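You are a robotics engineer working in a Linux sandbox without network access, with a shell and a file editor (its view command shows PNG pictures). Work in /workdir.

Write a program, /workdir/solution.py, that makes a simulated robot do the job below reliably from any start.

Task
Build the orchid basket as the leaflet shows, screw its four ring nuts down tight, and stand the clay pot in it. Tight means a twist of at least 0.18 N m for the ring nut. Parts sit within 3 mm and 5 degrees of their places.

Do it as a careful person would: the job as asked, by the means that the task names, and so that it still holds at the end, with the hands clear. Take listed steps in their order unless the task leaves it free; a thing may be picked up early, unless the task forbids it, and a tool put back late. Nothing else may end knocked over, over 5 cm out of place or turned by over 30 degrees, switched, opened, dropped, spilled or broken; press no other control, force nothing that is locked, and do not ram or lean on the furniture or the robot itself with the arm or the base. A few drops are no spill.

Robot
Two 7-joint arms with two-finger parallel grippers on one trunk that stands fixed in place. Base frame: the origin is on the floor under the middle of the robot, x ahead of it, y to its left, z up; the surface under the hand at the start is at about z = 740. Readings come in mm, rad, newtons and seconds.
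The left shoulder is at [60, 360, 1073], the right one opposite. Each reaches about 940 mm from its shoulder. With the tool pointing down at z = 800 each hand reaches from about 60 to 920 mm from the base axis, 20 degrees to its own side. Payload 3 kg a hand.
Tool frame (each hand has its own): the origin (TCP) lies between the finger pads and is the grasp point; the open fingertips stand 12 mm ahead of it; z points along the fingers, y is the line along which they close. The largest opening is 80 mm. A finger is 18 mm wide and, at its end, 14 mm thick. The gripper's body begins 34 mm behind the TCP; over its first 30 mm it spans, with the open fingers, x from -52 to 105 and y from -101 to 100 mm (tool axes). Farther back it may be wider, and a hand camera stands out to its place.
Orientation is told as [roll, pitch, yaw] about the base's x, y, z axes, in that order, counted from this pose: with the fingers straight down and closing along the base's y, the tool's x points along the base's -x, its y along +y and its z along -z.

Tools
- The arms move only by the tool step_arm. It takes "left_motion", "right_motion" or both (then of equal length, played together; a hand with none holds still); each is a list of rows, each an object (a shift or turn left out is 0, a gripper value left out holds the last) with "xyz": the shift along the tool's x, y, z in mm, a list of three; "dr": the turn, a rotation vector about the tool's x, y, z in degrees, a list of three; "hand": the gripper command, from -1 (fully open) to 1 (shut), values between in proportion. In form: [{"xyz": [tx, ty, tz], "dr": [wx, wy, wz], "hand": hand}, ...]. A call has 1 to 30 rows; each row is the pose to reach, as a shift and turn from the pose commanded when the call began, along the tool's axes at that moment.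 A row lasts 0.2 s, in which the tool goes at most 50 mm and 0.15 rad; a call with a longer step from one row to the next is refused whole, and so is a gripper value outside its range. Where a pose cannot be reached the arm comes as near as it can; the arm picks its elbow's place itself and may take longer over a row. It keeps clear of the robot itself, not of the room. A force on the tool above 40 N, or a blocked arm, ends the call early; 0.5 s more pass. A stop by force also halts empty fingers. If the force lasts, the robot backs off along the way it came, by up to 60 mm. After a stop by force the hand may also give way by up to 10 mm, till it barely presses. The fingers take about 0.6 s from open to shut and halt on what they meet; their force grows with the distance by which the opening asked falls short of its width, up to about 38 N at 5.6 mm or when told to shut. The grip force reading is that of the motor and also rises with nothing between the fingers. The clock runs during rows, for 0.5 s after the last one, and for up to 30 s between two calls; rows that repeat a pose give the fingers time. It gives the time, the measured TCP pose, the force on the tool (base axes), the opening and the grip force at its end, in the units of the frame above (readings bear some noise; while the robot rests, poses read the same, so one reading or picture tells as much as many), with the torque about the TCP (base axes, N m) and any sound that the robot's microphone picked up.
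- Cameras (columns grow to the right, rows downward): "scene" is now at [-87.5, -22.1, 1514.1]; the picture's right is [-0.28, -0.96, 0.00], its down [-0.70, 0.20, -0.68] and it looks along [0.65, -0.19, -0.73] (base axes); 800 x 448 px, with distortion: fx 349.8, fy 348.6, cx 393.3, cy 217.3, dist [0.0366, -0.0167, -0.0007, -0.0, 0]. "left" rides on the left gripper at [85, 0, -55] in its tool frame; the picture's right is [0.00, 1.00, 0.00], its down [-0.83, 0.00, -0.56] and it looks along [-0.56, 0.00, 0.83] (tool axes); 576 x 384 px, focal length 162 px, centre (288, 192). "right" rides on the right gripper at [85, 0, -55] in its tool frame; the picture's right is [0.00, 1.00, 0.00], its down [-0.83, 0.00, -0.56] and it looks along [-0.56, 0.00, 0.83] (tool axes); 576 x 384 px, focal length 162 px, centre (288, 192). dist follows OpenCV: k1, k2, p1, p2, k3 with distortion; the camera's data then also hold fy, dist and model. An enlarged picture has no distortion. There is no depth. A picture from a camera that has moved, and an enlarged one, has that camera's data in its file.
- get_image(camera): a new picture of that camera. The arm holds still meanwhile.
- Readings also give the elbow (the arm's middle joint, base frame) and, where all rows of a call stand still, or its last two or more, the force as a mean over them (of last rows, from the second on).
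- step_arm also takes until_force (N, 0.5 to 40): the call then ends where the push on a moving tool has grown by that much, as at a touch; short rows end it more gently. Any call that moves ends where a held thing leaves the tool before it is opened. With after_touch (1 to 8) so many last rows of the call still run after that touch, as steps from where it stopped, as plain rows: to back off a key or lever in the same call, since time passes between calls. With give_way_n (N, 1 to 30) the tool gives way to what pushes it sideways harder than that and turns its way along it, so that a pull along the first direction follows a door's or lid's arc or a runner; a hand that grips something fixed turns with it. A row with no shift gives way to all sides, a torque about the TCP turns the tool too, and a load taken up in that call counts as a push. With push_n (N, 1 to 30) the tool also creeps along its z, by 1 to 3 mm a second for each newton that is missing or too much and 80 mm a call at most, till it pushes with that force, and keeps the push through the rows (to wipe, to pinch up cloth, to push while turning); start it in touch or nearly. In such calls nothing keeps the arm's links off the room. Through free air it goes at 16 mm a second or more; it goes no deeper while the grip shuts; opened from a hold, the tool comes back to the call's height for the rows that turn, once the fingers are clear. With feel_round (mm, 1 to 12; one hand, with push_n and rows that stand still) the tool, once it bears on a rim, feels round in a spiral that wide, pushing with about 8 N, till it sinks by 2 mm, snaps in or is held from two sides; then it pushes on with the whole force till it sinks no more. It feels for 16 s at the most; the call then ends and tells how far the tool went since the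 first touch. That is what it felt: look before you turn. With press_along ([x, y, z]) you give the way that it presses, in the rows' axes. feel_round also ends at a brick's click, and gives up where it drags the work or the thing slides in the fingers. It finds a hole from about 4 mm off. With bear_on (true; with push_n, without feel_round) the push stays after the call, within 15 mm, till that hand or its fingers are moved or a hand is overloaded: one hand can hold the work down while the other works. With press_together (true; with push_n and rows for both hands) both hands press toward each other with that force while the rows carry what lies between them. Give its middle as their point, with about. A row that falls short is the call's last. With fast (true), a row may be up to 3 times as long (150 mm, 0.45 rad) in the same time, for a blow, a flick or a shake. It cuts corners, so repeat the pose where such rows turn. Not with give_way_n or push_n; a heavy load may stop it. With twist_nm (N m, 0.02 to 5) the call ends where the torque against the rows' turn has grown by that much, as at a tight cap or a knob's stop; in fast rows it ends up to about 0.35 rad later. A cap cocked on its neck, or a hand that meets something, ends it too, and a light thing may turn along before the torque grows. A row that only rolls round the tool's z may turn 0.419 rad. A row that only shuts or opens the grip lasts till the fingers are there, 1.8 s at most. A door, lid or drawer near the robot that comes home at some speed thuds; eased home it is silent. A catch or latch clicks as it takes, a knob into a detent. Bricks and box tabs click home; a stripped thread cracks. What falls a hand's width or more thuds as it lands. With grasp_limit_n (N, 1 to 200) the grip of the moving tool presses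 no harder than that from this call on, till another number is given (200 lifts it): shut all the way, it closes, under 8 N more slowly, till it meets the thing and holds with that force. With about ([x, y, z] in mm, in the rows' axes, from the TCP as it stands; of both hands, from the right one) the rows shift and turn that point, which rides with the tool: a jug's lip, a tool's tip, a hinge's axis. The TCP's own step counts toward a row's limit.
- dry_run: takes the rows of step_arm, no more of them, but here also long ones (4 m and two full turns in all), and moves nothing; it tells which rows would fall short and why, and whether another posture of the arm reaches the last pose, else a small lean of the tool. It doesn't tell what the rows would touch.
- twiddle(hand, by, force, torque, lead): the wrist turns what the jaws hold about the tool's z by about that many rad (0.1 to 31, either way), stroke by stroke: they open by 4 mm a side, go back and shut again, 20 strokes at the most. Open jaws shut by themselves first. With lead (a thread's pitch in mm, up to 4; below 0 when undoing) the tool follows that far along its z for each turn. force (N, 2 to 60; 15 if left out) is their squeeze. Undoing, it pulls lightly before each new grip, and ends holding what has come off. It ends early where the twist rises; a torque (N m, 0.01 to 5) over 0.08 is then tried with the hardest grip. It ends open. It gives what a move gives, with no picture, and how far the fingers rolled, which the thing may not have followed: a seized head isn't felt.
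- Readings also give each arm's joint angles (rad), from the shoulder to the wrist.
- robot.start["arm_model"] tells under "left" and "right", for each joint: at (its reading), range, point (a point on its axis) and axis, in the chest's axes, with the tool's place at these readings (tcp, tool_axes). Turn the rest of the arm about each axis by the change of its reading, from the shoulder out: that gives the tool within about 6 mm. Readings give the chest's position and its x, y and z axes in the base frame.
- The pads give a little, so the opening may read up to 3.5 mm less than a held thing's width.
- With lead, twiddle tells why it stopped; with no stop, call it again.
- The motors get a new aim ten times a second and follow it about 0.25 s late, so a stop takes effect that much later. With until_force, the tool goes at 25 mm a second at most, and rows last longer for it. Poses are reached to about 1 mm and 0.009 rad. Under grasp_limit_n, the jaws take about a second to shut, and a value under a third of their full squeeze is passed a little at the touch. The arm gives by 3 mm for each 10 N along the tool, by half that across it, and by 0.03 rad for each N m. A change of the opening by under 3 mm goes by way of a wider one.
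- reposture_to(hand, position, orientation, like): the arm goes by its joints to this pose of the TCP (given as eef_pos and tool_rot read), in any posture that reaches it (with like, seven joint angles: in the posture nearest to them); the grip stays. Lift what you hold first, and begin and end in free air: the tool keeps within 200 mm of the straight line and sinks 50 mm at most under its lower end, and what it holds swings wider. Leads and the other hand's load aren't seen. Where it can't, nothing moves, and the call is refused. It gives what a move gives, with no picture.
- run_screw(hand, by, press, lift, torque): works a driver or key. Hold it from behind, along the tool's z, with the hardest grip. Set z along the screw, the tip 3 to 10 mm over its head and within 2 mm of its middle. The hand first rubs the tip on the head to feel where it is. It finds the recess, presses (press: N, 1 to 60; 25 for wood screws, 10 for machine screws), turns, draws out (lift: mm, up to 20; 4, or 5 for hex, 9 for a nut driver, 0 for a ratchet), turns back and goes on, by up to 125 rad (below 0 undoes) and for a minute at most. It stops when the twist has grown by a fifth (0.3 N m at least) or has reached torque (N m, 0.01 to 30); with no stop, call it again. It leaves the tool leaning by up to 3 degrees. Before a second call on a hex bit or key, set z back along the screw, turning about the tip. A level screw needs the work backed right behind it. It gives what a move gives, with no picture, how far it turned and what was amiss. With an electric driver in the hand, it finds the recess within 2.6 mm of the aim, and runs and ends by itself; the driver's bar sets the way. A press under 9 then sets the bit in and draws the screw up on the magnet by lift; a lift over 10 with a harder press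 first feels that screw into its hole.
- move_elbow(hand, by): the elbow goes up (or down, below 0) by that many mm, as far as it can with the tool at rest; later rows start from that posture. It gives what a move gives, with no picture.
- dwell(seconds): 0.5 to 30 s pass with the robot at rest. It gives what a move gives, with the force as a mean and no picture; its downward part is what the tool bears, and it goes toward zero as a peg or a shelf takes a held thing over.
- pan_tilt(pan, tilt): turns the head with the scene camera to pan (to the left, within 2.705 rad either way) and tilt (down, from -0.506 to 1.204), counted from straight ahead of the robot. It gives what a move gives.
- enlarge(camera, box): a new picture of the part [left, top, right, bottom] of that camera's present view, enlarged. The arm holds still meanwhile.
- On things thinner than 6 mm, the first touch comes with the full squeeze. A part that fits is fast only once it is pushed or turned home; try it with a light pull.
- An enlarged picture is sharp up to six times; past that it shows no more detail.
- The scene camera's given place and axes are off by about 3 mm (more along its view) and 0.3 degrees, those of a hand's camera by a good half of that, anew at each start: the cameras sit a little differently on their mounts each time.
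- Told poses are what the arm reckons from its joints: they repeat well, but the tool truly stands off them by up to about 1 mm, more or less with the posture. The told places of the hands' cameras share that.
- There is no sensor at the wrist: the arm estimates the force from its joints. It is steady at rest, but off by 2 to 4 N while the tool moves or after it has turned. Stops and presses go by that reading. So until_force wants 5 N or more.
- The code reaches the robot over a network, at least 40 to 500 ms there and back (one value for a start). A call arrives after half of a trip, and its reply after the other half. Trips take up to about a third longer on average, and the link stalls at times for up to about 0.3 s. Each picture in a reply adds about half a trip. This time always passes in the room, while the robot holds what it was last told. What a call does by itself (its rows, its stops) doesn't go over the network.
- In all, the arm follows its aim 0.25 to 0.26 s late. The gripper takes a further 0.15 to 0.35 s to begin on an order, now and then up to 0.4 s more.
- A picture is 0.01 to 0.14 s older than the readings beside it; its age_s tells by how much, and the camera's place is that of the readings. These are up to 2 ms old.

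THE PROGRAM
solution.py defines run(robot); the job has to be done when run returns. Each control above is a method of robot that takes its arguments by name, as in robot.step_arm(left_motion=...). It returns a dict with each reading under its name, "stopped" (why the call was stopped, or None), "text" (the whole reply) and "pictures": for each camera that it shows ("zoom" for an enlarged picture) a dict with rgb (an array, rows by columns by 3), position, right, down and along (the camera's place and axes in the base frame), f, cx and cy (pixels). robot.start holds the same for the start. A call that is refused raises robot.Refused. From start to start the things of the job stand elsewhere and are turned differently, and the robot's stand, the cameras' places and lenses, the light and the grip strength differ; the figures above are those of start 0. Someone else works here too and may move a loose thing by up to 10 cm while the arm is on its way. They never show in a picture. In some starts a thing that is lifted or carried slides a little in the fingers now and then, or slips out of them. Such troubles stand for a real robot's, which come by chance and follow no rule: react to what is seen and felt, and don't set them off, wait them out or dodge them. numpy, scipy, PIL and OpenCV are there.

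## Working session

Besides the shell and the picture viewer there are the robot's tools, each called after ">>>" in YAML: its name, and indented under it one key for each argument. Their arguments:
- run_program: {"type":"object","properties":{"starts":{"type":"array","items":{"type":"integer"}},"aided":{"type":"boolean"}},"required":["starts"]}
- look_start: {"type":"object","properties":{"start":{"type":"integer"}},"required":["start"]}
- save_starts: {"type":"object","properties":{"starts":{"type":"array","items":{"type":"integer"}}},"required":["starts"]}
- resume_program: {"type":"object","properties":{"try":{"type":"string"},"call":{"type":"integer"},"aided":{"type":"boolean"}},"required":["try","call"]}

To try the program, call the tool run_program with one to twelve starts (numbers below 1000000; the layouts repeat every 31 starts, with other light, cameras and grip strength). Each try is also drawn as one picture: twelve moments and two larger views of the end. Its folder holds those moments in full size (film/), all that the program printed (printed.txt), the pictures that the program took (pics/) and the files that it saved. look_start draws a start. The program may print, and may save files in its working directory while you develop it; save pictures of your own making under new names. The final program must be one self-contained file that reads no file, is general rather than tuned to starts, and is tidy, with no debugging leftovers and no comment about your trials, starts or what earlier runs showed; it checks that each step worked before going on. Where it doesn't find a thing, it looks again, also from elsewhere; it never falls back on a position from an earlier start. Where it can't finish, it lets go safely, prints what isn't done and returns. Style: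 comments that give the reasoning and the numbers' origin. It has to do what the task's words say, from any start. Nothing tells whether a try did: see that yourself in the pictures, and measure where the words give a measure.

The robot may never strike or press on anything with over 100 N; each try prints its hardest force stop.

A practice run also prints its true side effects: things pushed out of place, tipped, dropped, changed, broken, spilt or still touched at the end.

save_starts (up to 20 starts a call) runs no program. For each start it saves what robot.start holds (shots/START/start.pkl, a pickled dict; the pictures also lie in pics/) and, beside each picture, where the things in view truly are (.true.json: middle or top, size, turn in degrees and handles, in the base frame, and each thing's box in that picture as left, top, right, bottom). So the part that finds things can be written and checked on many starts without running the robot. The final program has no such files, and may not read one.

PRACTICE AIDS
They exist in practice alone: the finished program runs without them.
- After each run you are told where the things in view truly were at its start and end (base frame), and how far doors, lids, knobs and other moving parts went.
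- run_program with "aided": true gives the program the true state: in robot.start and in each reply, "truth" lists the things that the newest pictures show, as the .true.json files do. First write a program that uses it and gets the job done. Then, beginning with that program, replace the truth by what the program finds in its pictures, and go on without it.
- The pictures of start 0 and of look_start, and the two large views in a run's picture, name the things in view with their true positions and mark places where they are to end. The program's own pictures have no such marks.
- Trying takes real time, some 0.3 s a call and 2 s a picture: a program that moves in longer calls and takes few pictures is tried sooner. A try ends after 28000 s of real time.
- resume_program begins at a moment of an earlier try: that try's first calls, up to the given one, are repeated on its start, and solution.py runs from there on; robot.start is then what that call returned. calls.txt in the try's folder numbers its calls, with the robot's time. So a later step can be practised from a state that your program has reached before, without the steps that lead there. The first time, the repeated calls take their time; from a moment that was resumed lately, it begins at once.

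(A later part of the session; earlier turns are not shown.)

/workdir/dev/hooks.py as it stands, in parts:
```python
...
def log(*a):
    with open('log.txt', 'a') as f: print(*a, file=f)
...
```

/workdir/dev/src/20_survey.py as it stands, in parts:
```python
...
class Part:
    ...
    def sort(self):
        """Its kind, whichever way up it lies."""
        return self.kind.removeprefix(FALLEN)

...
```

>>> run_program:
  starts: [191,192,193,194,195,196,197,198,199,200,201,202]
  aided: true

```text
start 191: the program ran to its end; ended at 1349 s after 835 calls; force stops 0; side effects: none; picture: runs/040_start191/film.png
truly, at the start (base frame, mm): basket floor middle [659.0, -130.0, 792.0], turned -90.0 degrees; dark slat middle [553.0, 51.0, 748.0], turned 161.0 degrees; dark slat middle [449.0, -118.0, 748.0], turned -87.0 degrees; pale slat middle [586.0, -315.0, 748.0], turned -91.0 degrees; pale slat middle [648.0, -338.0, 748.0], turned -88.0 degrees; dark slat middle [669.0, 128.0, 748.0], turned -93.0 degrees; dark slat middle [749.0, 115.0, 748.0], turned 90.0 degrees; pale slat middle [820.0, -444.0, 748.0], turned -18.0 degrees; pale slat middle [514.0, -317.0, 748.0], turned 104.0 degrees; dark slat middle [510.0, 199.0, 748.0], turned -114.0 degrees; dark slat middle [878.0, 168.0, 748.0], turned 151.0 degrees; clay pot middle [815.0, -335.0, 785.0], turned 90.0 degrees; ring nut middle [702.0, -289.0, 761.0], turned -40.0 degrees; ring nut middle [806.0, -82.0, 761.0], turned 118.0 degrees; ring nut middle [809.0, 6.0, 761.0], turned 8.0 degrees; ring nut middle [811.0, -149.0, 761.0], turned 14.0 degrees
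truly, at the end (base frame, mm): basket floor middle [499.0, 16.0, 792.0], turned -157.0 degrees; dark slat middle [439.0, -10.0, 796.0], turned -67.0 degrees; dark slat middle [560.0, 42.0, 764.0], turned -67.0 degrees; pale slat middle [526.0, -44.0, 780.0], turned -157.0 degrees; pale slat middle [473.0, 77.0, 812.0], turned -157.0 degrees; dark slat middle [560.0, 42.0, 796.0], turned -67.0 degrees; dark slat middle [559.0, 43.0, 828.0], turned 113.0 degrees; pale slat middle [525.0, -44.0, 812.0], turned 23.0 degrees; pale slat middle [473.0, 77.0, 780.0], turned 23.0 degrees; dark slat middle [439.0, -10.0, 764.0], turned -67.0 degrees; dark slat middle [438.0, -10.0, 828.0], turned 113.0 degrees; clay pot middle [498.0, 17.0, 809.0], turned -157.0 degrees; ring nut middle [412.0, 51.0, 857.0], turned 70.0 degrees; ring nut middle [533.0, 103.0, 857.0], turned -86.0 degrees; ring nut middle [586.0, -18.0, 857.0], turned -92.0 degrees; ring nut middle [464.0, -70.0, 857.0], turned 64.0 degrees
The basket is built.

start 192: the program ran to its end; ended at 1489 s after 839 calls; force stops 0; side effects: none; picture: runs/040_start192/film.png
truly, at the start (base frame, mm): basket floor middle [700.0, -110.0, 792.0], turned -90.0 degrees; dark slat middle [563.0, 101.0, 748.0], turned -34.0 degrees; dark slat middle [487.0, -83.0, 748.0], turned -12.0 degrees; pale slat middle [548.0, -376.0, 748.0], turned -100.0 degrees; pale slat middle [527.0, -232.0, 748.0], turned 5.0 degrees; dark slat middle [678.0, 109.0, 748.0], turned -97.0 degrees; dark slat middle [728.0, 132.0, 748.0], turned 93.0 degrees; pale slat middle [623.0, -375.0, 748.0], turned -93.0 degrees; pale slat middle [686.0, -361.0, 748.0], turned -80.0 degrees; dark slat middle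 [787.0, 100.0, 748.0], turned -94.0 degrees; dark slat middle [840.0, 134.0, 748.0], turned -91.0 degrees; clay pot middle [800.0, -358.0, 785.0], turned 180.0 degrees; ring nut middle [564.0, -163.0, 761.0], turned -81.0 degrees; ring nut middle [649.0, 277.0, 761.0], turned 64.0 degrees; ring nut middle [811.0, -143.0, 761.0], turned 71.0 degrees; ring nut middle [476.0, -396.0, 761.0], turned 107.0 degrees
truly, at the end (base frame, mm): basket floor middle [447.0, 124.0, 792.0], turned -137.0 degrees; dark slat middle [495.0, 169.0, 796.0], turned -47.0 degrees; dark slat middle [495.0, 170.0, 764.0], turned -47.0 degrees; pale slat middle [402.0, 173.0, 780.0], turned 43.0 degrees; pale slat middle [491.0, 76.0, 780.0], turned -137.0 degrees; dark slat middle [398.0, 79.0, 764.0], turned -47.0 degrees; dark slat middle [398.0, 79.0, 796.0], turned 133.0 degrees; pale slat middle [492.0, 76.0, 812.0], turned -137.0 degrees; pale slat middle [402.0, 172.0, 812.0], turned 43.0 degrees; dark slat middle [495.0, 169.0, 828.0], turned -47.0 degrees; dark slat middle [399.0, 79.0, 828.0], turned -47.0 degrees; clay pot middle [448.0, 123.0, 809.0], turned -53.0 degrees; ring nut middle [443.0, 31.0, 857.0], turned -83.0 degrees; ring nut middle [540.0, 121.0, 857.0], turned -50.0 degrees; ring nut middle [450.0, 218.0, 857.0], turned 121.0 degrees; ring nut middle [353.0, 128.0, 857.0], turned -70.0 degrees
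Trying again: the basket is not where it was
Trying again: the nut has slid in the fingers
The basket is built.

start 193: the program ran to its end; ended at 1548 s after 811 calls; force stops 0; side effects: none; picture: runs/040_start193/film.png
truly, at the start (base frame, mm): basket floor middle [638.0, -99.0, 792.0], turned -84.0 degrees; dark slat middle [530.0, 148.0, 748.0], turned -84.0 degrees; dark slat middle [587.0, 91.0, 748.0], turned -88.0 degrees; pale slat middle [770.0, -202.0, 748.0], turned 90.0 degrees; pale slat middle [570.0, -336.0, 748.0], turned -93.0 degrees; dark slat middle [648.0, 88.0, 748.0], turned 108.0 degrees; dark slat middle [472.0, 156.0, 748.0], turned 83.0 degrees; pale slat middle [618.0, -335.0, 748.0], turned -96.0 degrees; pale slat middle [696.0, -291.0, 748.0], turned -76.0 degrees; dark slat middle [723.0, 142.0, 748.0], turned -86.0 degrees; dark slat middle [770.0, 140.0, 748.0], turned -86.0 degrees; clay pot middle [812.0, -431.0, 785.0], turned 165.0 degrees; ring nut middle [467.0, -107.0, 761.0], turned 48.0 degrees; ring nut middle [426.0, -169.0, 761.0], turned -127.0 degrees; ring nut middle [469.0, -348.0, 761.0], turned 31.0 degrees; ring nut middle [500.0, -197.0, 761.0], turned 77.0 degrees
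truly, at the end (base frame, mm): basket floor middle [436.0, -43.0, 792.0], turned -148.0 degrees; dark slat middle [380.0, -78.0, 796.0], turned 122.0 degrees; dark slat middle [380.0, -78.0, 764.0], turned 122.0 degrees; pale slat middle [471.0, -99.0, 812.0], turned 32.0 degrees; pale slat middle [401.0, 13.0, 780.0], turned 32.0 degrees; dark slat middle [492.0, -8.0, 796.0], turned -58.0 degrees; dark slat middle [493.0, -8.0, 764.0], turned -58.0 degrees; pale slat middle [471.0, -99.0, 780.0], turned -148.0 degrees; pale slat middle [401.0, 13.0, 812.0], turned 32.0 degrees; dark slat middle [381.0, -78.0, 828.0], turned 122.0 degrees; dark slat middle [492.0, -8.0, 828.0], turned 122.0 degrees; clay pot middle [435.0, -44.0, 809.0], turned -55.0 degrees; ring nut middle [345.0, -22.0, 857.0], turned -105.0 degrees; ring nut middle [457.0, 48.0, 857.0], turned -91.0 degrees; ring nut middle [527.0, -64.0, 857.0], turned 71.0 degrees; ring nut middle [415.0, -134.0, 857.0], turned 66.0 degrees
Trying again: the pot part is not where it was
The basket is built.

start 194: the program ran to its end; ended at 1650 s after 866 calls; force stops 0; side effects: none; picture: runs/040_start194/film.png
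truly, at the start (base frame, mm): basket floor middle [697.0, -95.0, 792.0], turned -83.0 degrees; dark slat middle [505.0, 133.0, 748.0], turned -74.0 degrees; dark slat middle [575.0, 149.0, 748.0], turned -82.0 degrees; pale slat middle [532.0, -349.0, 748.0], turned -92.0 degrees; pale slat middle [573.0, -294.0, 748.0], turned -88.0 degrees; dark slat middle [637.0, 119.0, 748.0], turned -89.0 degrees; dark slat middle [675.0, 118.0, 748.0], turned -88.0 degrees; pale slat middle [436.0, -270.0, 748.0], turned 61.0 degrees; pale slat middle [647.0, -368.0, 748.0], turned 113.0 degrees; dark slat middle [733.0, 130.0, 748.0], turned -94.0 degrees; dark slat middle [778.0, 108.0, 748.0], turned -91.0 degrees; clay pot middle [804.0, -419.0, 785.0], turned -128.0 degrees; ring nut middle [632.0, -217.0, 761.0], turned -88.0 degrees; ring nut middle [419.0, 170.0, 761.0], turned -16.0 degrees; ring nut middle [555.0, -135.0, 761.0], turned 131.0 degrees; ring nut middle [437.0, -104.0, 761.0], turned -23.0 degrees
truly, at the end (base frame, mm): basket floor middle [531.0, -48.0, 792.0], turned -130.0 degrees; dark slat middle [489.0, -99.0, 764.0], turned 141.0 degrees; dark slat middle [489.0, -99.0, 796.0], turned 140.0 degrees; pale slat middle [582.0, -90.0, 780.0], turned 51.0 degrees; pale slat middle [480.0, -6.0, 780.0], turned -130.0 degrees; dark slat middle [573.0, 3.0, 764.0], turned -40.0 degrees; dark slat middle [573.0, 3.0, 796.0], turned -39.0 degrees; pale slat middle [581.0, -90.0, 812.0], turned -130.0 degrees; pale slat middle [480.0, -6.0, 812.0], turned -129.0 degrees; dark slat middle [489.0, -99.0, 828.0], turned 140.0 degrees; dark slat middle [572.0, 3.0, 828.0], turned 140.0 degrees; clay pot middle [531.0, -49.0, 809.0], turned 14.0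 degrees; ring nut middle [539.0, -141.0, 857.0], turned -100.0 degrees; ring nut middle [522.0, 45.0, 857.0], turned 106.0 degrees; ring nut middle [623.0, -39.0, 857.0], turned 103.0 degrees; ring nut middle [438.0, -57.0, 857.0], turned -89.0 degrees
Trying again: the hand met something on its way down to the dark part
Trying again: the right arm did not arrive (stopped in row 19 (right hand): the held thing left the tool; the commanded pose is now the measured one)
The basket is built.

start 195: the program ran to its end; ended at 1359 s after 813 calls; force stops 0; side effects: none; picture: runs/040_start195/film.png
truly, at the start (base frame, mm): basket floor middle [665.0, -156.0, 792.0], turned -78.0 degrees; dark slat middle [420.0, 55.0, 748.0], turned -69.0 degrees; dark slat middle [623.0, 45.0, 748.0], turned 158.0 degrees; pale slat middle [568.0, -428.0, 748.0], turned -97.0 degrees; pale slat middle [371.0, -335.0, 748.0], turned -67.0 degrees; dark slat middle [475.0, -144.0, 748.0], turned -48.0 degrees; dark slat middle [729.0, 73.0, 748.0], turned -91.0 degrees; pale slat middle [650.0, -462.0, 748.0], turned 63.0 degrees; pale slat middle [747.0, -418.0, 748.0], turned -88.0 degrees; dark slat middle [780.0, 48.0, 748.0], turned -89.0 degrees; dark slat middle [824.0, 55.0, 748.0], turned -88.0 degrees; clay pot middle [890.0, -469.0, 785.0], turned 31.0 degrees; ring nut middle [615.0, 167.0, 761.0], turned -140.0 degrees; ring nut middle [505.0, -301.0, 761.0], turned -88.0 degrees; ring nut middle [667.0, -280.0, 761.0], turned 5.0 degrees; ring nut middle [814.0, -102.0, 761.0], turned -27.0 degrees
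truly, at the end (base frame, mm): basket floor middle [431.0, 28.0, 792.0], turned -104.0 degrees; dark slat middle [415.0, -35.0, 796.0], turned -14.0 degrees; dark slat middle [446.0, 93.0, 764.0], turned -14.0 degrees; pale slat middle [367.0, 45.0, 780.0], turned 76.0 degrees; pale slat middle [367.0, 45.0, 812.0], turned -104.0 degrees; dark slat middle [415.0, -35.0, 764.0], turned 166.0 degrees; dark slat middle [446.0, 92.0, 796.0], turned 166.0 degrees; pale slat middle [494.0, 13.0, 812.0], turned 76.0 degrees; pale slat middle [494.0, 13.0, 780.0], turned 76.0 degrees; dark slat middle [414.0, -35.0, 828.0], turned 166.0 degrees; dark slat middle [447.0, 92.0, 828.0], turned 166.0 degrees; clay pot middle [430.0, 27.0, 809.0], turned -163.0 degrees; ring nut middle [511.0, 76.0, 857.0], turned -39.0 degrees; ring nut middle [351.0, -19.0, 857.0], turned 124.0 degrees; ring nut middle [479.0, -52.0, 857.0], turned 115.0 degrees; ring nut middle [383.0, 109.0, 857.0], turned 142.0 degrees
The basket is built.

start 196: the program ran to its end; ended at 1683 s after 898 calls; force stops 0; side effects: none; picture: runs/040_start196/film.png
truly, at the start (base frame, mm): basket floor middle [644.0, -181.0, 792.0], turned -106.0 degrees; dark slat middle [537.0, 74.0, 748.0], turned 93.0 degrees; dark slat middle [420.0, -11.0, 748.0], turned -76.0 degrees; pale slat middle [535.0, -400.0, 748.0], turned -87.0 degrees; pale slat middle [404.0, -379.0, 748.0], turned -109.0 degrees; dark slat middle [586.0, 102.0, 748.0], turned 96.0 degrees; dark slat middle [642.0, 82.0, 748.0], turned -97.0 degrees; pale slat middle [651.0, -337.0, 748.0], turned -173.0 degrees; pale slat middle [767.0, -278.0, 748.0], turned -89.0 degrees; dark slat middle [706.0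, 76.0, 748.0], turned -79.0 degrees; dark slat middle [881.0, 141.0, 748.0], turned -149.0 degrees; clay pot middle [809.0, -443.0, 785.0], turned -36.0 degrees; ring nut middle [409.0, -197.0, 761.0], turned -138.0 degrees; ring nut middle [677.0, -51.0, 761.0], turned -161.0 degrees; ring nut middle [498.0, -85.0, 761.0], turned -96.0 degrees; ring nut middle [492.0, -245.0, 761.0], turned -102.0 degrees
truly, at the end (base frame, mm): basket floor middle [427.0, -22.0, 792.0], turned 175.0 degrees; dark slat middle [493.0, -28.0, 796.0], turned 85.0 degrees; dark slat middle [361.0, -17.0, 796.0], turned -95.0 degrees; pale slat middle [433.0, 44.0, 780.0], turned 175.0 degrees; pale slat middle [421.0, -88.0, 812.0], turned 175.0 degrees; dark slat middle [493.0, -28.0, 764.0], turned 85.0 degrees; dark slat middle [361.0, -16.0, 764.0], turned -95.0 degrees; pale slat middle [421.0, -88.0, 780.0], turned 175.0 degrees; pale slat middle [433.0, 43.0, 812.0], turned 175.0 degrees; dark slat middle [492.0, -28.0, 828.0], turned -95.0 degrees; dark slat middle [361.0, -17.0, 828.0], turned 85.0 degrees; clay pot middle [427.0, -22.0, 809.0], turned 48.0 degrees; ring nut middle [367.0, 49.0, 857.0], turned -107.0 degrees; ring nut middle [487.0, -94.0, 857.0], turned -118.0 degrees; ring nut middle [498.0, 38.0, 857.0], turned 79.0 degrees; ring nut middle [355.0, -82.0, 857.0], turned -129.0 degrees
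Trying again: the hand met something on its way down to the pale part
The basket is built.

start 197: the program ran to its end; ended at 1404 s after 798 calls; force stops 0; side effects: none; picture: runs/040_start197/film.png
truly, at the start (base frame, mm): basket floor middle [640.0, -93.0, 792.0], turned 104.0 degrees; dark slat middle [537.0, 160.0, 748.0], turned -100.0 degrees; dark slat middle [625.0, 115.0, 748.0], turned -90.0 degrees; pale slat middle [504.0, -386.0, 748.0], turned -66.0 degrees; pale slat middle [615.0, -380.0, 748.0], turned -103.0 degrees; dark slat middle [679.0, 133.0, 748.0], turned -97.0 degrees; dark slat middle [741.0, 148.0, 748.0], turned -98.0 degrees; pale slat middle [680.0, -376.0, 748.0], turned -94.0 degrees; pale slat middle [800.0, -240.0, 748.0], turned -98.0 degrees; dark slat middle [592.0, 155.0, 748.0], turned -88.0 degrees; dark slat middle [804.0, 162.0, 748.0], turned 95.0 degrees; clay pot middle [835.0, -413.0, 785.0], turned 115.0 degrees; ring nut middle [761.0, -78.0, 761.0], turned -107.0 degrees; ring nut middle [793.0, 13.0, 761.0], turned -8.0 degrees; ring nut middle [433.0, -51.0, 761.0], turned 163.0 degrees; ring nut middle [575.0, -263.0, 761.0], turned -31.0 degrees
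truly, at the end (base frame, mm): basket floor middle [510.0, -49.0, 792.0], turned 36.0 degrees; dark slat middle [457.0, -88.0, 764.0], turned 127.0 degrees; dark slat middle [457.0, -88.0, 828.0], turned 126.0 degrees; pale slat middle [471.0, 4.0, 780.0], turned -144.0 degrees; pale slat middle [549.0, -102.0, 780.0], turned -144.0 degrees; dark slat middle [563.0, -10.0, 764.0], turned 126.0 degrees; dark slat middle [457.0, -88.0, 796.0], turned 126.0 degrees; pale slat middle [549.0, -102.0, 812.0], turned -144.0 degrees; pale slat middle [471.0, 4.0, 812.0], turned -144.0 degrees; dark slat middle [563.0, -10.0, 828.0], turned 126.0 degrees; dark slat middle [563.0, -10.0, 796.0], turned -54.0 degrees; clay pot middle [510.0, -50.0, 809.0], turned -121.0 degrees; ring nut middle [603.0, -63.0, 857.0], turned -106.0 degrees; ring nut middle [418.0, -35.0, 857.0], turned -101.0 degrees; ring nut middle [525.0, 43.0, 857.0], turned 77.0 degrees; ring nut middle [496.0, -141.0, 857.0], turned 61.0 degrees
The basket is built.

start 198: the program ran to its end; ended at 1506 s after 823 calls; force stops 0; side effects: none; picture: runs/040_start198/film.png
truly, at the start (base frame, mm): basket floor middle [650.0, -160.0, 792.0], turned -90.0 degrees; dark slat middle [449.0, 71.0, 748.0], turned -57.0 degrees; dark slat middle [571.0, 69.0, 748.0], turned -77.0 degrees; pale slat middle [520.0, -437.0, 748.0], turned -91.0 degrees; pale slat middle [466.0, -330.0, 748.0], turned -79.0 degrees; dark slat middle [772.0, -154.0, 748.0], turned -88.0 degrees; dark slat middle [661.0, 77.0, 748.0], turned -88.0 degrees; pale slat middle [630.0, -337.0, 748.0], turned -94.0 degrees; pale slat middle [675.0, -394.0, 748.0], turned -89.0 degrees; dark slat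 middle [584.0, -43.0, 748.0], turned 4.0 degrees; dark slat middle [754.0, 103.0, 748.0], turned 84.0 degrees; clay pot middle [787.0, -487.0, 785.0], turned 154.0 degrees; ring nut middle [568.0, -357.0, 761.0], turned 15.0 degrees; ring nut middle [534.0, -156.0, 761.0], turned -39.0 degrees; ring nut middle [394.0, -325.0, 761.0], turned 128.0 degrees; ring nut middle [435.0, -78.0, 761.0], turned -36.0 degrees
truly, at the end (base frame, mm): basket floor middle [432.0, 133.0, 792.0], turned -122.0 degrees; dark slat middle [467.0, 189.0, 796.0], turned -32.0 degrees; dark slat middle [397.0, 77.0, 796.0], turned -32.0 degrees; pale slat middle [377.0, 168.0, 812.0], turned -122.0 degrees; pale slat middle [488.0, 98.0, 780.0], turned -122.0 degrees; dark slat middle [398.0, 77.0, 828.0], turned -32.0 degrees; dark slat middle [397.0, 77.0, 764.0], turned -32.0 degrees; pale slat middle [376.0, 168.0, 780.0], turned -122.0 degrees; pale slat middle [488.0, 98.0, 812.0], turned -122.0 degrees; dark slat middle [467.0, 189.0, 764.0], turned 148.0 degrees; dark slat middle [467.0, 189.0, 828.0], turned 148.0 degrees; clay pot middle [433.0, 132.0, 809.0], turned -44.0 degrees; ring nut middle [523.0, 154.0, 857.0], turned 127.0 degrees; ring nut middle [453.0, 42.0, 857.0], turned 117.0 degrees; ring nut middle [412.0, 224.0, 857.0], turned -44.0 degrees; ring nut middle [341.0, 112.0, 857.0], turned -62.0 degrees
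Trying again: the dark part is not where it was
The basket is built.

start 199: the program ran to its end; ended at 1367 s after 809 calls; force stops 0; side effects: none; picture: runs/040_start199/film.png
truly, at the start (base frame, mm): basket floor middle [697.0, -226.0, 792.0], turned 74.0 degrees; dark slat middle [450.0, -156.0, 748.0], turned 116.0 degrees; dark slat middle [542.0, 33.0, 748.0], turned -24.0 degrees; pale slat middle [553.0, -462.0, 748.0], turned 106.0 degrees; pale slat middle [710.0, -535.0, 748.0], turned 39.0 degrees; dark slat middle [658.0, -4.0, 748.0], turned -97.0 degrees; dark slat middle [704.0, 55.0, 748.0], turned -92.0 degrees; pale slat middle [416.0, -434.0, 748.0], turned -108.0 degrees; pale slat middle [717.0, -415.0, 748.0], turned 171.0 degrees; dark slat middle [770.0, 34.0, 748.0], turned -96.0 degrees; dark slat middle [833.0, -5.0, 748.0], turned -83.0 degrees; clay pot middle [875.0, -523.0, 785.0], turned -4.0 degrees; ring nut middle [564.0, -174.0, 761.0], turned 154.0 degrees; ring nut middle [597.0, -63.0, 761.0], turned -164.0 degrees; ring nut middle [831.0, -268.0, 761.0], turned -4.0 degrees; ring nut middle [563.0, -232.0, 761.0], turned -96.0 degrees
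truly, at the end (base frame, mm): basket floor middle [438.0, 44.0, 792.0], turned 30.0 degrees; dark slat middle [495.0, 76.0, 764.0], turned 120.0 degrees; dark slat middle [495.0, 77.0, 796.0], turned -60.0 degrees; pale slat middle [471.0, -13.0, 780.0], turned 30.0 degrees; pale slat middle [405.0, 101.0, 812.0], turned 30.0 degrees; dark slat middle [381.0, 10.0, 764.0], turned -60.0 degrees; dark slat middle [381.0, 10.0, 796.0], turned -60.0 degrees; pale slat middle [471.0, -13.0, 812.0], turned -150.0 degrees; pale slat middle [405.0, 100.0, 780.0], turned -150.0 degrees; dark slat middle [495.0, 77.0, 828.0], turned -60.0 degrees; dark slat middle [382.0, 10.0, 828.0], turned -60.0 degrees; clay pot middle [437.0, 44.0, 809.0], turned 133.0 degrees; ring nut middle [348.0, 68.0, 857.0], turned -73.0 degrees; ring nut middle [414.0, -47.0, 857.0], turned 86.0 degrees; ring nut middle [462.0, 134.0, 857.0], turned 111.0 degrees; ring nut middle [528.0, 20.0, 857.0], turned -90.0 degrees
The basket is built.

start 200: the program ran to its end; ended at 1405 s after 815 calls; force stops 0; side effects: none; picture: runs/040_start200/film.png
truly, at the start (base frame, mm): basket floor middle [647.0, -130.0, 792.0], turned -90.0 degrees; dark slat middle [406.0, 4.0, 748.0], turned 52.0 degrees; dark slat middle [578.0, 167.0, 748.0], turned -88.0 degrees; pale slat middle [472.0, -343.0, 748.0], turned -82.0 degrees; pale slat middle [552.0, -363.0, 748.0], turned 115.0 degrees; dark slat middle [639.0, 152.0, 748.0], turned -97.0 degrees; dark slat middle [766.0, -221.0, 748.0], turned 100.0 degrees; pale slat middle [620.0, -329.0, 748.0], turned -91.0 degrees; pale slat middle [700.0, -391.0, 748.0], turned -88.0 degrees; dark slat middle [449.0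, 179.0, 748.0], turned -81.0 degrees; dark slat middle [716.0, 119.0, 748.0], turned 90.0 degrees; clay pot middle [830.0, -410.0, 785.0], turned 158.0 degrees; ring nut middle [418.0, -264.0, 761.0], turned 46.0 degrees; ring nut middle [449.0, -198.0, 761.0], turned -87.0 degrees; ring nut middle [525.0, -135.0, 761.0], turned -61.0 degrees; ring nut middle [503.0, -4.0, 761.0], turned 54.0 degrees
truly, at the end (base frame, mm): basket floor middle [572.0, -42.0, 792.0], turned -143.0 degrees; dark slat middle [519.0, -81.0, 764.0], turned 127.0 degrees; dark slat middle [519.0, -81.0, 796.0], turned -53.0 degrees; pale slat middle [611.0, -94.0, 780.0], turned -143.0 degrees; pale slat middle [532.0, 12.0, 812.0], turned 37.0 degrees; dark slat middle [625.0, -1.0, 764.0], turned -53.0 degrees; dark slat middle [624.0, -2.0, 828.0], turned 127.0 degrees; pale slat middle [533.0, 12.0, 780.0], turned -143.0 degrees; pale slat middle [611.0, -94.0, 812.0], turned 37.0 degrees; dark slat middle [519.0, -81.0, 828.0], turned 127.0 degrees; dark slat middle [624.0, -1.0, 796.0], turned 127.0 degrees; clay pot middle [571.0, -43.0, 809.0], turned -71.0 degrees; ring nut middle [664.0, -55.0, 857.0], turned 90.0 degrees; ring nut middle [558.0, -134.0, 857.0], turned -103.0 degrees; ring nut middle [479.0, -28.0, 857.0], turned 83.0 degrees; ring nut middle [585.0, 51.0, 857.0], turned 99.0 degrees
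Trying again: the pot part is not where it was
The basket is built.

start 201: the program ran to its end; ended at 1363 s after 813 calls; force stops 0; side effects: none; picture: runs/040_start201/film.png
truly, at the start (base frame, mm): basket floor middle [716.0, -176.0, 792.0], turned 96.0 degrees; dark slat middle [410.0, 104.0, 748.0], turned 60.0 degrees; dark slat middle [621.0, 157.0, 748.0], turned -100.0 degrees; pale slat middle [466.0, -404.0, 748.0], turned 65.0 degrees; pale slat middle [461.0, -154.0, 748.0], turned -151.0 degrees; dark slat middle [675.0, 115.0, 748.0], turned -90.0 degrees; dark slat middle [724.0, 65.0, 748.0], turned -85.0 degrees; pale slat middle [673.0, -383.0, 748.0], turned -78.0 degrees; pale slat middle [581.0, -347.0, 748.0], turned 78.0 degrees; dark slat middle [784.0, 145.0, 748.0], turned -93.0 degrees; dark slat middle [834.0, 124.0, 748.0], turned -90.0 degrees; clay pot middle [811.0, -347.0, 785.0], turned 90.0 degrees; ring nut middle [471.0, -57.0, 761.0], turned 141.0 degrees; ring nut middle [585.0, -123.0, 761.0], turned 111.0 degrees; ring nut middle [540.0, 29.0, 761.0], turned 162.0 degrees; ring nut middle [658.0, -42.0, 761.0], turned -91.0 degrees
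truly, at the end (base frame, mm): basket floor middle [435.0, 83.0, 792.0], turned 39.0 degrees; dark slat middle [384.0, 42.0, 764.0], turned 129.0 degrees; dark slat middle [486.0, 125.0, 764.0], turned 129.0 degrees; pale slat middle [394.0, 135.0, 812.0], turned 39.0 degrees; pale slat middle [393.0, 135.0, 780.0], turned 39.0 degrees; dark slat middle [486.0, 125.0, 796.0], turned -51.0 degrees; dark slat middle [384.0, 42.0, 796.0], turned 129.0 degrees; pale slat middle [476.0, 32.0, 812.0], turned 39.0 degrees; pale slat middle [476.0, 32.0, 780.0], turned 39.0 degrees; dark slat middle [486.0, 124.0, 828.0], turned -51.0 degrees; dark slat middle [384.0, 42.0, 828.0], turned 129.0 degrees; clay pot middle [436.0, 83.0, 809.0], turned -141.0 degrees; ring nut middle [445.0, 176.0, 857.0], turned -70.0 degrees; ring nut middle [342.0, 93.0, 857.0], turned 96.0 degrees; ring nut middle [425.0, -10.0, 857.0], turned 83.0 degrees; ring nut middle [528.0, 73.0, 857.0], turned -76.0 degrees
The basket is built.

start 202: the program ran to its end; ended at 1299 s after 790 calls; force stops 0; side effects: none; picture: runs/040_start202/film.png
truly, at the start (base frame, mm): basket floor middle [665.0, -84.0, 792.0], turned -106.0 degrees; dark slat middle [577.0, 168.0, 748.0], turned -97.0 degrees; dark slat middle [647.0, 141.0, 748.0], turned -105.0 degrees; pale slat middle [376.0, -195.0, 748.0], turned 114.0 degrees; pale slat middle [632.0, -423.0, 748.0], turned -86.0 degrees; dark slat middle [501.0, -93.0, 748.0], turned 76.0 degrees; dark slat middle [735.0, 156.0, 748.0], turned -93.0 degrees; pale slat middle [684.0, -349.0, 748.0], turned -92.0 degrees; pale slat middle [751.0, -290.0, 748.0], turned -95.0 degrees; dark slat middle [819.0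, -33.0, 748.0], turned -90.0 degrees; dark slat middle [856.0, 208.0, 748.0], turned 127.0 degrees; clay pot middle [907.0, -429.0, 785.0], turned -37.0 degrees; ring nut middle [393.0, 6.0, 761.0], turned -144.0 degrees; ring nut middle [612.0, -228.0, 761.0], turned -65.0 degrees; ring nut middle [804.0, -258.0, 761.0], turned -134.0 degrees; ring nut middle [551.0, -228.0, 761.0], turned 174.0 degrees
truly, at the end (base frame, mm): basket floor middle [571.0, -8.0, 792.0], turned -164.0 degrees; dark slat middle [508.0, -26.0, 764.0], turned -74.0 degrees; dark slat middle [635.0, 11.0, 764.0], turned -74.0 degrees; pale slat middle [553.0, 55.0, 812.0], turned 16.0 degrees; pale slat middle [589.0, -71.0, 812.0], turned 16.0 degrees; dark slat middle [635.0, 10.0, 796.0], turned 106.0 degrees; dark slat middle [508.0, -26.0, 796.0], turned -74.0 degrees; pale slat middle [553.0, 56.0, 780.0], turned -164.0 degrees; pale slat middle [589.0, -72.0, 780.0], turned -164.0 degrees; dark slat middle [635.0, 10.0, 828.0], turned -74.0 degrees; dark slat middle [508.0, -26.0, 828.0], turned 106.0 degrees; clay pot middle [571.0, -8.0, 809.0], turned 69.0 degrees; ring nut middle [490.0, 38.0, 857.0], turned -103.0 degrees; ring nut middle [526.0, -89.0, 857.0], turned 66.0 degrees; ring nut middle [617.0, 74.0, 857.0], turned -89.0 degrees; ring nut middle [653.0, -53.0, 857.0], turned -98.0 degrees
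The basket is built.
```

```bash
cd /workdir/runs; for n in $(seq 191 202); do echo -n "$n: "; grep -h "TIGHT" 040_start$n/log.txt | awk '{printf "adv %s bask %s open %s->%s | ", $6,$9,$10,$NF}'; echo; done; echo; for n in $(seq 191 202); do grep -h "HARDEST\|DRIFT\|REPOSTURE" 040_start$n/log.txt | grep -v "HARDEST None" | cut -c1-170 | sed "s/^/$n /" | head -4; done
```

```text
191: adv -0.0 bask 2.0 open [5.9,->8.0] | adv -0.0 bask 7.0 open [5.9,->6.5] | adv -0.0 bask 6.0 open [5.9,->7.0] | adv 1.0 bask 10.0 open [5.9,->6.1] | 
192: adv 1.0 bask 4.0 open [5.8,->7.0] | adv 1.0 bask 5.0 open [5.8,->6.7] | adv -0.0 bask 3.0 open [5.8,->7.7] | adv -0.0 bask 4.0 open [5.8,->7.7] | 
193: adv -0.0 bask 5.0 open [5.9,->6.9] | adv -0.0 bask 3.0 open [5.9,->8.4] | adv 1.0 bask 4.0 open [5.9,->7.8] | adv 1.0 bask 8.0 open [5.9,->6.7] | 
194: adv 1.0 bask -0.0 open [5.9,->8.6] | adv 1.0 bask 4.0 open [5.9,->7.4] | adv -0.0 bask 4.0 open [5.9,->7.8] | adv -0.0 bask 6.0 open [5.9,->7.0] | 
195: adv -0.0 bask 1.0 open [5.8,->8.0] | adv 2.0 bask -1.0 open [5.8,->8.3] | adv -0.0 bask 1.0 open [5.8,->8.0] | adv 1.0 bask 6.0 open [5.8,->6.7] | 
196: adv -0.0 bask 6.0 open [5.9,->6.8] | adv -0.0 bask 7.0 open [5.9,->7.0] | adv 1.0 bask 2.0 open [5.9,->8.3] | adv 1.0 bask 10.0 open [5.9,->5.9] | 
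197: adv 1.0 bask 3.0 open [5.8,->7.8] | adv -0.0 bask 7.0 open [5.8,->6.8] | adv -1.0 bask 6.0 open [5.8,->6.8] | adv -0.0 bask 4.0 open [5.8,->7.7] | 
198: adv 1.0 bask -0.0 open [6.0,->8.5] | adv 1.0 bask -0.0 open [5.8,->8.3] | adv -0.0 bask 2.0 open [5.8,->7.8] | adv 1.0 bask 1.0 open [5.8,->8.3] | 
199: adv -0.0 bask 1.0 open [5.8,->8.5] | adv -0.0 bask -0.0 open [5.8,->8.3] | adv 1.0 bask -0.0 open [5.8,->8.7] | adv -0.0 bask 8.0 open [5.8,->6.9] | 
200: adv -0.0 bask 6.0 open [6.0,->6.6] | adv 1.0 bask -1.0 open [6.0,->8.5] | adv -0.0 bask 2.0 open [5.8,->8.7] | adv 1.0 bask 5.0 open [5.8,->7.0] | 
201: adv 1.0 bask 1.0 open [5.8,->7.9] | adv -1.0 bask 4.0 open [5.8,->7.2] | adv -0.0 bask 8.0 open [5.8,->6.5] | adv 1.0 bask 6.0 open [5.8,->6.7] | 
202: adv -0.0 bask 7.0 open [5.8,->6.5] | adv 1.0 bask 7.0 open [5.8,->6.5] | adv 1.0 bask 5.0 open [5.8,->7.2] | adv 1.0 bask 2.0 open [5.8,->7.9] | 

191 22 REPOSTURE True left 0.12 [0.24, -0.04, 0.11, 2.67, 0.0, 0.51, 1.44] [0.97, -0.04, -0.63, 2.67, -0.05, 0.51, 1.49] [0.85, -0.04, -0.51, 2.66, -0.04, 0.51, 1.48]
191 167 REPOSTURE False left 0.39 [0.6, -0.02, -0.22, 2.64, -0.02, 0.51, 1.52] [0.99, -0.01, -0.61, 2.63, -0.02, 0.52, 1.51] [0.6, -0.01, -0.22, 2.63, -0.01, 0.52, 1.51]
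191 170 REPOSTURE True left 0.14 [0.57, -0.04, -0.24, 2.68, -0.01, 0.51, 1.59] [0.95, -0.05, -0.63, 2.68, -0.06, 0.51, 1.63] [0.81, -0.05, -0.48, 2.68, -0.04, 0.51, 1.61]
193 20 REPOSTURE False right 0.22 [0.35, -0.05, 0.13, 2.68, 0.01, 0.5, -0.44] [0.82, -0.05, -0.34, 2.68, -0.03, 0.51, -0.41] [0.6, -0.05, -0.12, 2.68, -0.01, 0.51, -0.43]
193 22 REPOSTURE False right 0.21 [0.57, -0.06, -0.13, 2.69, -0.02, 0.5, -0.34] [0.77, -0.06, -0.34, 2.69, -0.04, 0.51, -0.33] [0.57, -0.06, -0.13, 2.69, -0.02, 0.5, -0.34]
193 24 REPOSTURE True right 0.20 [0.54, -0.06, -0.15, 2.7, -0.02, 0.5, -0.26] [0.73, -0.07, -0.34, 2.7, -0.05, 0.5, -0.24] [0.54, -0.06, -0.15, 2.7, -0.02, 0.5, -0.26]
193 31 REPOSTURE True right 0.17 [0.42, -0.07, -0.22, 2.7, -0.03, 0.5, 0.06] [0.08, -0.06, 0.13, 2.7, 0.02, 0.5, 0.02] [0.25, -0.06, -0.04, 2.7, -0.0, 0.5, 0.04]
195 127 REPOSTURE False left 0.84 [1.14, -0.01, -0.85, 2.61, -0.01, 0.54, -3.1] [0.31, -0.0, -0.01, 2.6, 0.0, 0.54, -3.11] [1.14, -0.0, -0.85, 2.6, -0.0, 0.55, -3.11]
195 131 REPOSTURE False left 0.28 [1.14, 0.05, -0.82, 2.58, 0.07, 0.54, -3.28] [0.31, 0.03, -0.0, 2.58, 0.0, 0.53, -3.24] [0.59, 0.03, -0.28, 2.58, 0.02, 0.53, -3.25]
196 179 REPOSTURE False left 0.39 [0.88, -0.03, -0.52, 2.66, -0.03, 0.5, -0.94] [0.49, -0.02, -0.12, 2.65, -0.01, 0.52, -0.96] [0.88, -0.02, -0.52, 2.65, -0.02, 0.52, -0.95]
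196 182 REPOSTURE False left 0.38 [0.9, 0.01, -0.48, 2.61, 0.01, 0.53, -0.78] [0.52, 0.01, -0.09, 2.61, 0.0, 0.53, -0.77] [0.9, 0.01, -0.48, 2.61, 0.01, 0.53, -0.78]
196 185 REPOSTURE True left 0.07 [0.93, 0.04, -0.44, 2.57, 0.04, 0.54, -0.61] [0.56, 0.04, -0.07, 2.57, 0.0, 0.54, -0.58] [0.63, 0.04, -0.14, 2.57, 0.02, 0.54, -0.59]
196 210 REPOSTURE False right 0.37 [0.03, 0.01, -0.06, 2.58, -0.44, 0.67, -0.91] [0.4, 0.01, -0.43, 2.58, -0.43, 0.68, -0.92] [0.03, 0.01, -0.06, 2.58, -0.43, 0.68, -0.92]
198 84 REPOSTURE True right 0.07 [-0.21, -0.1, 0.9, 2.44, 0.12, 0.77, -1.4] [0.65, -0.06, 0.04, 2.43, 0.0, 0.77, -1.32] [0.58, -0.07, 0.11, 2.44, 0.01, 0.77, -1.33]
198 822 REPOSTURE True right 0.09 [-0.04, -0.06, 0.82, 2.32, 0.06, 0.87, -2.28] [0.77, -0.04, 0.01, 2.32, 0.0, 0.86, -2.24] [0.69, -0.04, 0.09, 2.32, 0.0, 0.87, -2.24]
199 26 REPOSTURE False left 0.21 [0.07, -0.04, 0.79, 2.5, 0.04, 0.67, -2.36] [0.83, -0.03, 0.03, 2.51, 0.0, 0.66, -2.33] [0.62, -0.03, 0.24, 2.51, 0.0, 0.66, -2.33]
199 183 REPOSTURE False right 0.69 [-0.5, -0.01, 0.35, 2.63, 0.07, 0.54, 0.72] [0.19, -0.01, -0.34, 2.62, 0.05, 0.56, 0.74] [-0.51, -0.01, 0.35, 2.62, 0.07, 0.56, 0.72]
199 186 REPOSTURE False right 0.69 [-0.5, -0.01, 0.35, 2.63, 0.06, 0.55, 0.87] [0.18, -0.01, -0.34, 2.63, 0.05, 0.55, 0.87] [-0.5, -0.01, 0.35, 2.63, 0.06, 0.55, 0.86]
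199 189 REPOSTURE False right 0.69 [-0.5, -0.01, 0.35, 2.63, 0.07, 0.54, 1.0] [0.18, -0.02, -0.34, 2.64, 0.04, 0.54, 1.02] [-0.5, -0.01, 0.35, 2.63, 0.07, 0.54, 0.99]
202 54 REPOSTURE True right 0.16 [-0.45, -0.08, 0.88, 2.4, 0.09, 0.8, -1.45] [0.44, -0.05, -0.01, 2.4, -0.0, 0.79, -1.38] [0.28, -0.05, 0.14, 2.4, 0.01, 0.79, -1.4]
```

```bash
cd /workdir/runs; for n in 192 194 196; do echo "== $n"; grep -n -B4 -A4 '!!' 040_start$n/log.txt | cut -c1-210; done
```

```text
== 192
86-224    look_round d[1.4 1.3 0. ] dyaw 0.1 tilt 0 q 0.76
87-231    look_at_basket q 0.55 d[  1.3  -0.4 -52. ] dyaw 0.2 tilt 0
88-231    find_held [ -5.8   0.2   9.2   0.2   0.1 179.9] q 0.71 d[ 1.4 -0.4 -1.9] dyaw 0.3 tilt 1
89-237 check_slat t=448.3 real 592
90:239 !! look_at_basket Trouble('the basket is not where it was') q 0.5 [475.7 118.2 740.    0.    0.   90.6]
91-239 recover t=449.9 real 595
92-239 survey 
93-249    survey True {'dark': 1, 'nut': 4, 'pot': 1}[] basket [475.9 120.9  90.2] TRUE []
94-249 check_slat t=464.7 real 619
--
167-449 carry_out r nut [ 782.9 -125.    75.7] o33 tilt 0 
168-451    look_round d[  0.4  -1.2 -21. ] dyaw -3.2 tilt 0 q 0.69
169-460    look_at_basket q 0.70 d[  0.1  -0.6 -52. ] dyaw 0.2 tilt 0
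170-461    find_held [-2.8  0.4 46.4 -0.  -4.5 -0.6] q 0.66 d[ -2.1  -2.  -21.6] dyaw 1.0 tilt 3
171:461 !! add_nut Trouble('the nut has slid in the fingers') q 0.66 [ 411.9  191.   858.4    0.3   -4.5 -157. ]
172-461 recover t=949.4 real 1902
173-467 survey 
174-476    survey True {'nut': 1, 'pot': 1}[] basket [475.1 121.1  83.3] TRUE []
175-476 add_nut t=981.2 real 1949
== 194
25-82    check_slat q 0.80 [-0.2 -0.3  0.2  0.   0.4  0. ]
26-82 add_slat t=168.5 real 194
27-82 carry_out l dark [636.8 119.3  90.6] o27 tilt 0 
28-84    look_round d[0.5 0.4 0. ] dyaw -0.4 tilt 0 q 0.83
29:88 !! carry_out Trouble('the hand met something on its way down to the dark part') q 0.87 [732.7 129.6 748.   -0.   -0.   85.5]
30-88 recover t=182.8 real 208
31-90 survey 
32-100    survey True {'dark': 5, 'pale': 4, 'nut': 4, 'pot': 1}[] basket [518.9 -58.3  96.4] TRUE []
33-100 add_slat t=200.1 real 240
--
169-456    basket_turn 0.021 q 0.61 n 1 d[ -1.5   0.4 -52. ] dyaw -0.3 tilt 0
170-458 add_nut t=970.0 real 1832
171-458 carry_out r nut [ 704.7 -274.6  -49.4] o24 tilt 0 
172-460    look_round d[  0.4   0.1 -21. ] dyaw 3.8 tilt 0 q 0.61
173:466 !! add_nut Trouble('the right arm did not arrive (stopped in row 19 (right hand): the held thing left the tool; the commanded pose is now the measured one)') q 0.61 [ 705.4 -274.9  740.    -0.    -0.   
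174-466 recover t=991.0 real 1857
175-466 survey 
176-475    survey True {'fallen nut': 1, 'pot': 1}[('fallen nut', [699.0, -24.0, 74.0])] basket [527.4 -55.3  91.1] TRUE [('ring', [697.0, -30.0, 747.0], 161.0, 103)]
177-475 add_nut t=1005.6 real 1883
== 196
101-273    check_slat q 0.75 [ 0.1  0.9  1.3 -0.  -0.5 -0. ]
102-273 add_slat t=515.9 real 656
103-273 carry_out r pale [ 766.8 -277.1   91. ] o27 tilt 8 [ 731.5 -275.    91. ]
104-275    look_round d[-0.9  0.8 -0. ] dyaw -0.0 tilt 0 q 0.84
105:283 !! carry_out Trouble('the hand met something on its way down to the pale part') q 0.84 [ 766.1 -277.2  748.    -0.     0.    91. ]
106-283 recover t=536.0 real 674
107-285 survey 
108-294    survey True {'dark': 2, 'pale': 1, 'nut': 4, 'pot': 1}[] basket [458.7 -32.1  73.8] TRUE []
109-294 add_slat t=553.8 real 702
```

```bash
cd /workdir/runs; awk '$1>=84 && $1<=90' 040_start194/calls.log | cut -c1-260; echo; awk '$1>=275 && $1<=285' 040_start196/calls.log | cut -c1-260; echo; grep -n "def feel" -A32 ../dev/src/30_arm.py; python - <<'E'
import re,glob,numpy as np,collections
Q=collections.defaultdict(list)
for f in sorted(glob.glob('/workdir/runs/040_*/log.txt')):
    for l in open(f):
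        w=l.split(); m=re.search(r' q (\d\.\d+)',l)
        if m and len(w)>2 and w[1]!='!!': Q[w[1]].append((float(m[1]),f.split('start')[1][:3],w[0]))
for k,v in Q.items():
    v.sort(); print(k,len(v),np.percentile([a[0] for a in v],[1,5,50]).round(2),v[:6])
E
```

```text
84 enlarge l [162, 66, 414, 234]
85 175.1 step l 1  [637.6 123.  874.8] [  0.   -0.1 -89.5] o 27.3 F [-2.  -0.6  0.7] Tz -0.15  
86 176.1 step l 1  [637.5 123.  874.7] [  0.   -0.1 -89.5] o 27.3 F [-2.2 -0.8  1. ] Tz -0.15  
87 181.6 step l 3 {'un': 8.0} [638.  124.4 768.2] [  0.1   0.  -89.5] o 27.3 F [ 1.7  0.4 -0.6] Tz 0.0 stopped in row 3 (left hand): the force on the tool changed by as much as was asked; the commanded pose now lies on the row's line, as far along as th 
88 182.8 step l 1 {'un': 8.0} [637.9 123.9 768.1] [  0.3  -0.1 -89.5] o 27.3 F [0.2 0.6 1. ] Tz -0.02 stopped in row 1 (left hand): the force on the tool changed by as much as was asked; the commanded pose now lies on the row's line, as far along as th 
89 184.2 step l 1  [638.2 123.7 768.1] [  0.3  -0.1 -89.5] o 36.3 F [0.1 0.1 0.7] Tz -0.06  
90 185.5 step l 3  [637.7 123.3 889.5] [  0.1   0.3 -89.5] o 36.3 F [ 0.8 -1.5  0.5] Tz 0.03  

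275 enlarge r [149, 45, 428, 231]
276 524.0 step r 1  [ 765.2 -307.7  875.5] [ -0.2   8.  -89.5] o 26.7 F [-2.1 -3.8 -3.6] Tz -0.13  
277 525.0 step r 1  [ 767.  -307.1  875.8] [  0.3   7.9 -88.9] o 26.7 F [-2.8 -3.  -1.2] Tz -0.15  
278 529.1 step r 3 {'un': 8.0} [ 766.5 -307.2  802.5] [  0.5   7.9 -89. ] o 26.7 F [-2.3  0.  -0.9] Tz -0.13 stopped in row 3 (right hand): the force on the tool changed by as much as was asked; the commanded pose now lies on the row's line, as far along as t 
279 530.6 step r 2 {'un': 8.0} [ 766.9 -307.5  794.5] [  0.5   7.9 -89. ] o 26.7 F [ 1.4  0.  -0.4] Tz -0.05 stopped in row 1 (right hand): the force on the tool changed by as much as was asked; the commanded pose now lies on the row's line, as far along as t 
280 531.8 step r 1 {'un': 8.0} [ 766.8 -307.7  792.4] [  0.5   7.9 -89. ] o 26.7 F [ 0.1 -0.2 -0.9] Tz 0.0 stopped in row 1 (right hand): the force on the tool changed by as much as was asked; the commanded pose now lies on the row's line, as far along as t 
281 533.1 step r 1 {'un': 8.0} [ 767.1 -308.2  791. ] [  0.4   7.9 -89. ] o 26.7 F [-1.  -0.1  0.9] Tz -0.05 stopped in row 1 (right hand): the force on the tool changed by as much as was asked; the commanded pose now lies on the row's line, as far along as t 
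282 534.6 step r 1 {'un': 8.0} [ 767.6 -308.   784.8] [  0.5   7.9 -89. ] o 26.7 F [1.2 0.  0.7] Tz -0.1 stopped in row 1 (right hand): the force on the tool changed by as much as was asked; the commanded pose now lies on the row's line, as far along as t 
283 536.0 step r 1 {'un': 8.0} [ 767.7 -307.9  783.7] [  0.5   7.9 -89. ] o 26.7 F [ 0.1 -0.6 -1.8] Tz 0.17 stopped in row 1 (right hand): the force on the tool changed by as much as was asked; the commanded pose now lies on the row's line, as far along as t 
284 537.3 step r 1  [ 767.7 -308.   783.9] [  0.4   7.9 -89. ] o 35.8 F [-1.4  0.1 -0.3] Tz 0.19  
285 538.7 step r 3  [ 766.6 -307.1  889.4] [  0.4   7.9 -89. ] o 35.8 F [-0.8  0.6 -0.7] Tz 0.1  

234:    def feel(self, goal, force=TOUCH):
235-        """Go to goal; True if the tool met something before.  The joints' friction can
236-        pass for a touch, so only a second stop at the same place counts as one."""
237-        last = None
238-        for _ in range(12):
239-            if not self.creep(goal, force):
240-                return not self.is_at(goal, 4, 0.05)
241-            if last is not None and self.is_at(last, 1.2, 0.05):
242-                break
243-            last = self.tool
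244-        return True
245-
246-    def strain(self, poses, openings=()):
247-        """Aim at poses while something may hold the tool back, as the arm is a spring.
248-        openings: (row, width) for rows in which the fingers move."""
249-        rows = self.rows(poses)
250-        for row, opening in openings:
251-            rows[row]['hand'] = 1 - opening / 40
252-        stopped = self.play(rows)
253-        self.aim = self.tool if stopped else poses[-1]
254-        if stopped:
255-            raise Trouble(f'the {self.side} arm was stopped ({stopped})')
256-
257-    def roll(self, angle):
258-        self.strain(rolls(self.aim, angle))
259-
260-    def ratchet(self, opening, back, angle):
261-        """Open the fingers, roll back, shut them and roll on."""
262-        way_back = [self.aim] + rolls(self.aim, -back)
263-        self.strain(way_back + way_back[-1:] + rolls(way_back[-1], angle),
264-                    [(0, opening), (len(way_back), 0)])
265-
266-    def bear_down(self, force):
look_round 261 [0.61 0.65 0.76] [(0.59, '192', '279'), (0.59, '195', '452'), (0.61, '194', '305'), (0.61, '194', '460'), (0.63, '191', '43'), (0.63, '194', '25')]
look_at_basket 514 [0.53 0.58 0.7 ] [(0.51, '192', '251'), (0.52, '192', '277'), (0.52, '192', '286'), (0.53, '192', '160'), (0.53, '195', '262'), (0.53, '195', '291')]
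find_held 183 [0.66 0.69 0.76] [(0.63, '195', '804'), (0.65, '191', '826'), (0.66, '192', '461'), (0.66, '198', '795'), (0.67, '192', '287'), (0.67, '195', '409')]
check_slat 120 [0.71 0.72 0.78] [(0.67, '199', '253'), (0.71, '194', '210'), (0.71, '195', '119'), (0.71, '195', '262'), (0.71, '199', '125'), (0.71, '199', '223')]
find_nut 144 [0.66 0.67 0.75] [(0.65, '195', '758'), (0.66, '193', '421'), (0.66, '195', '571'), (0.66, '195', '633'), (0.66, '198', '306'), (0.67, '193', '616')]
basket_turn 967 [0.54 0.58 0.67] [(0.48, '197', '480'), (0.5, '197', '468'), (0.51, '194', '636'), (0.52, '194', '669'), (0.52, '197', '598'), (0.53, '194', '730')]
```

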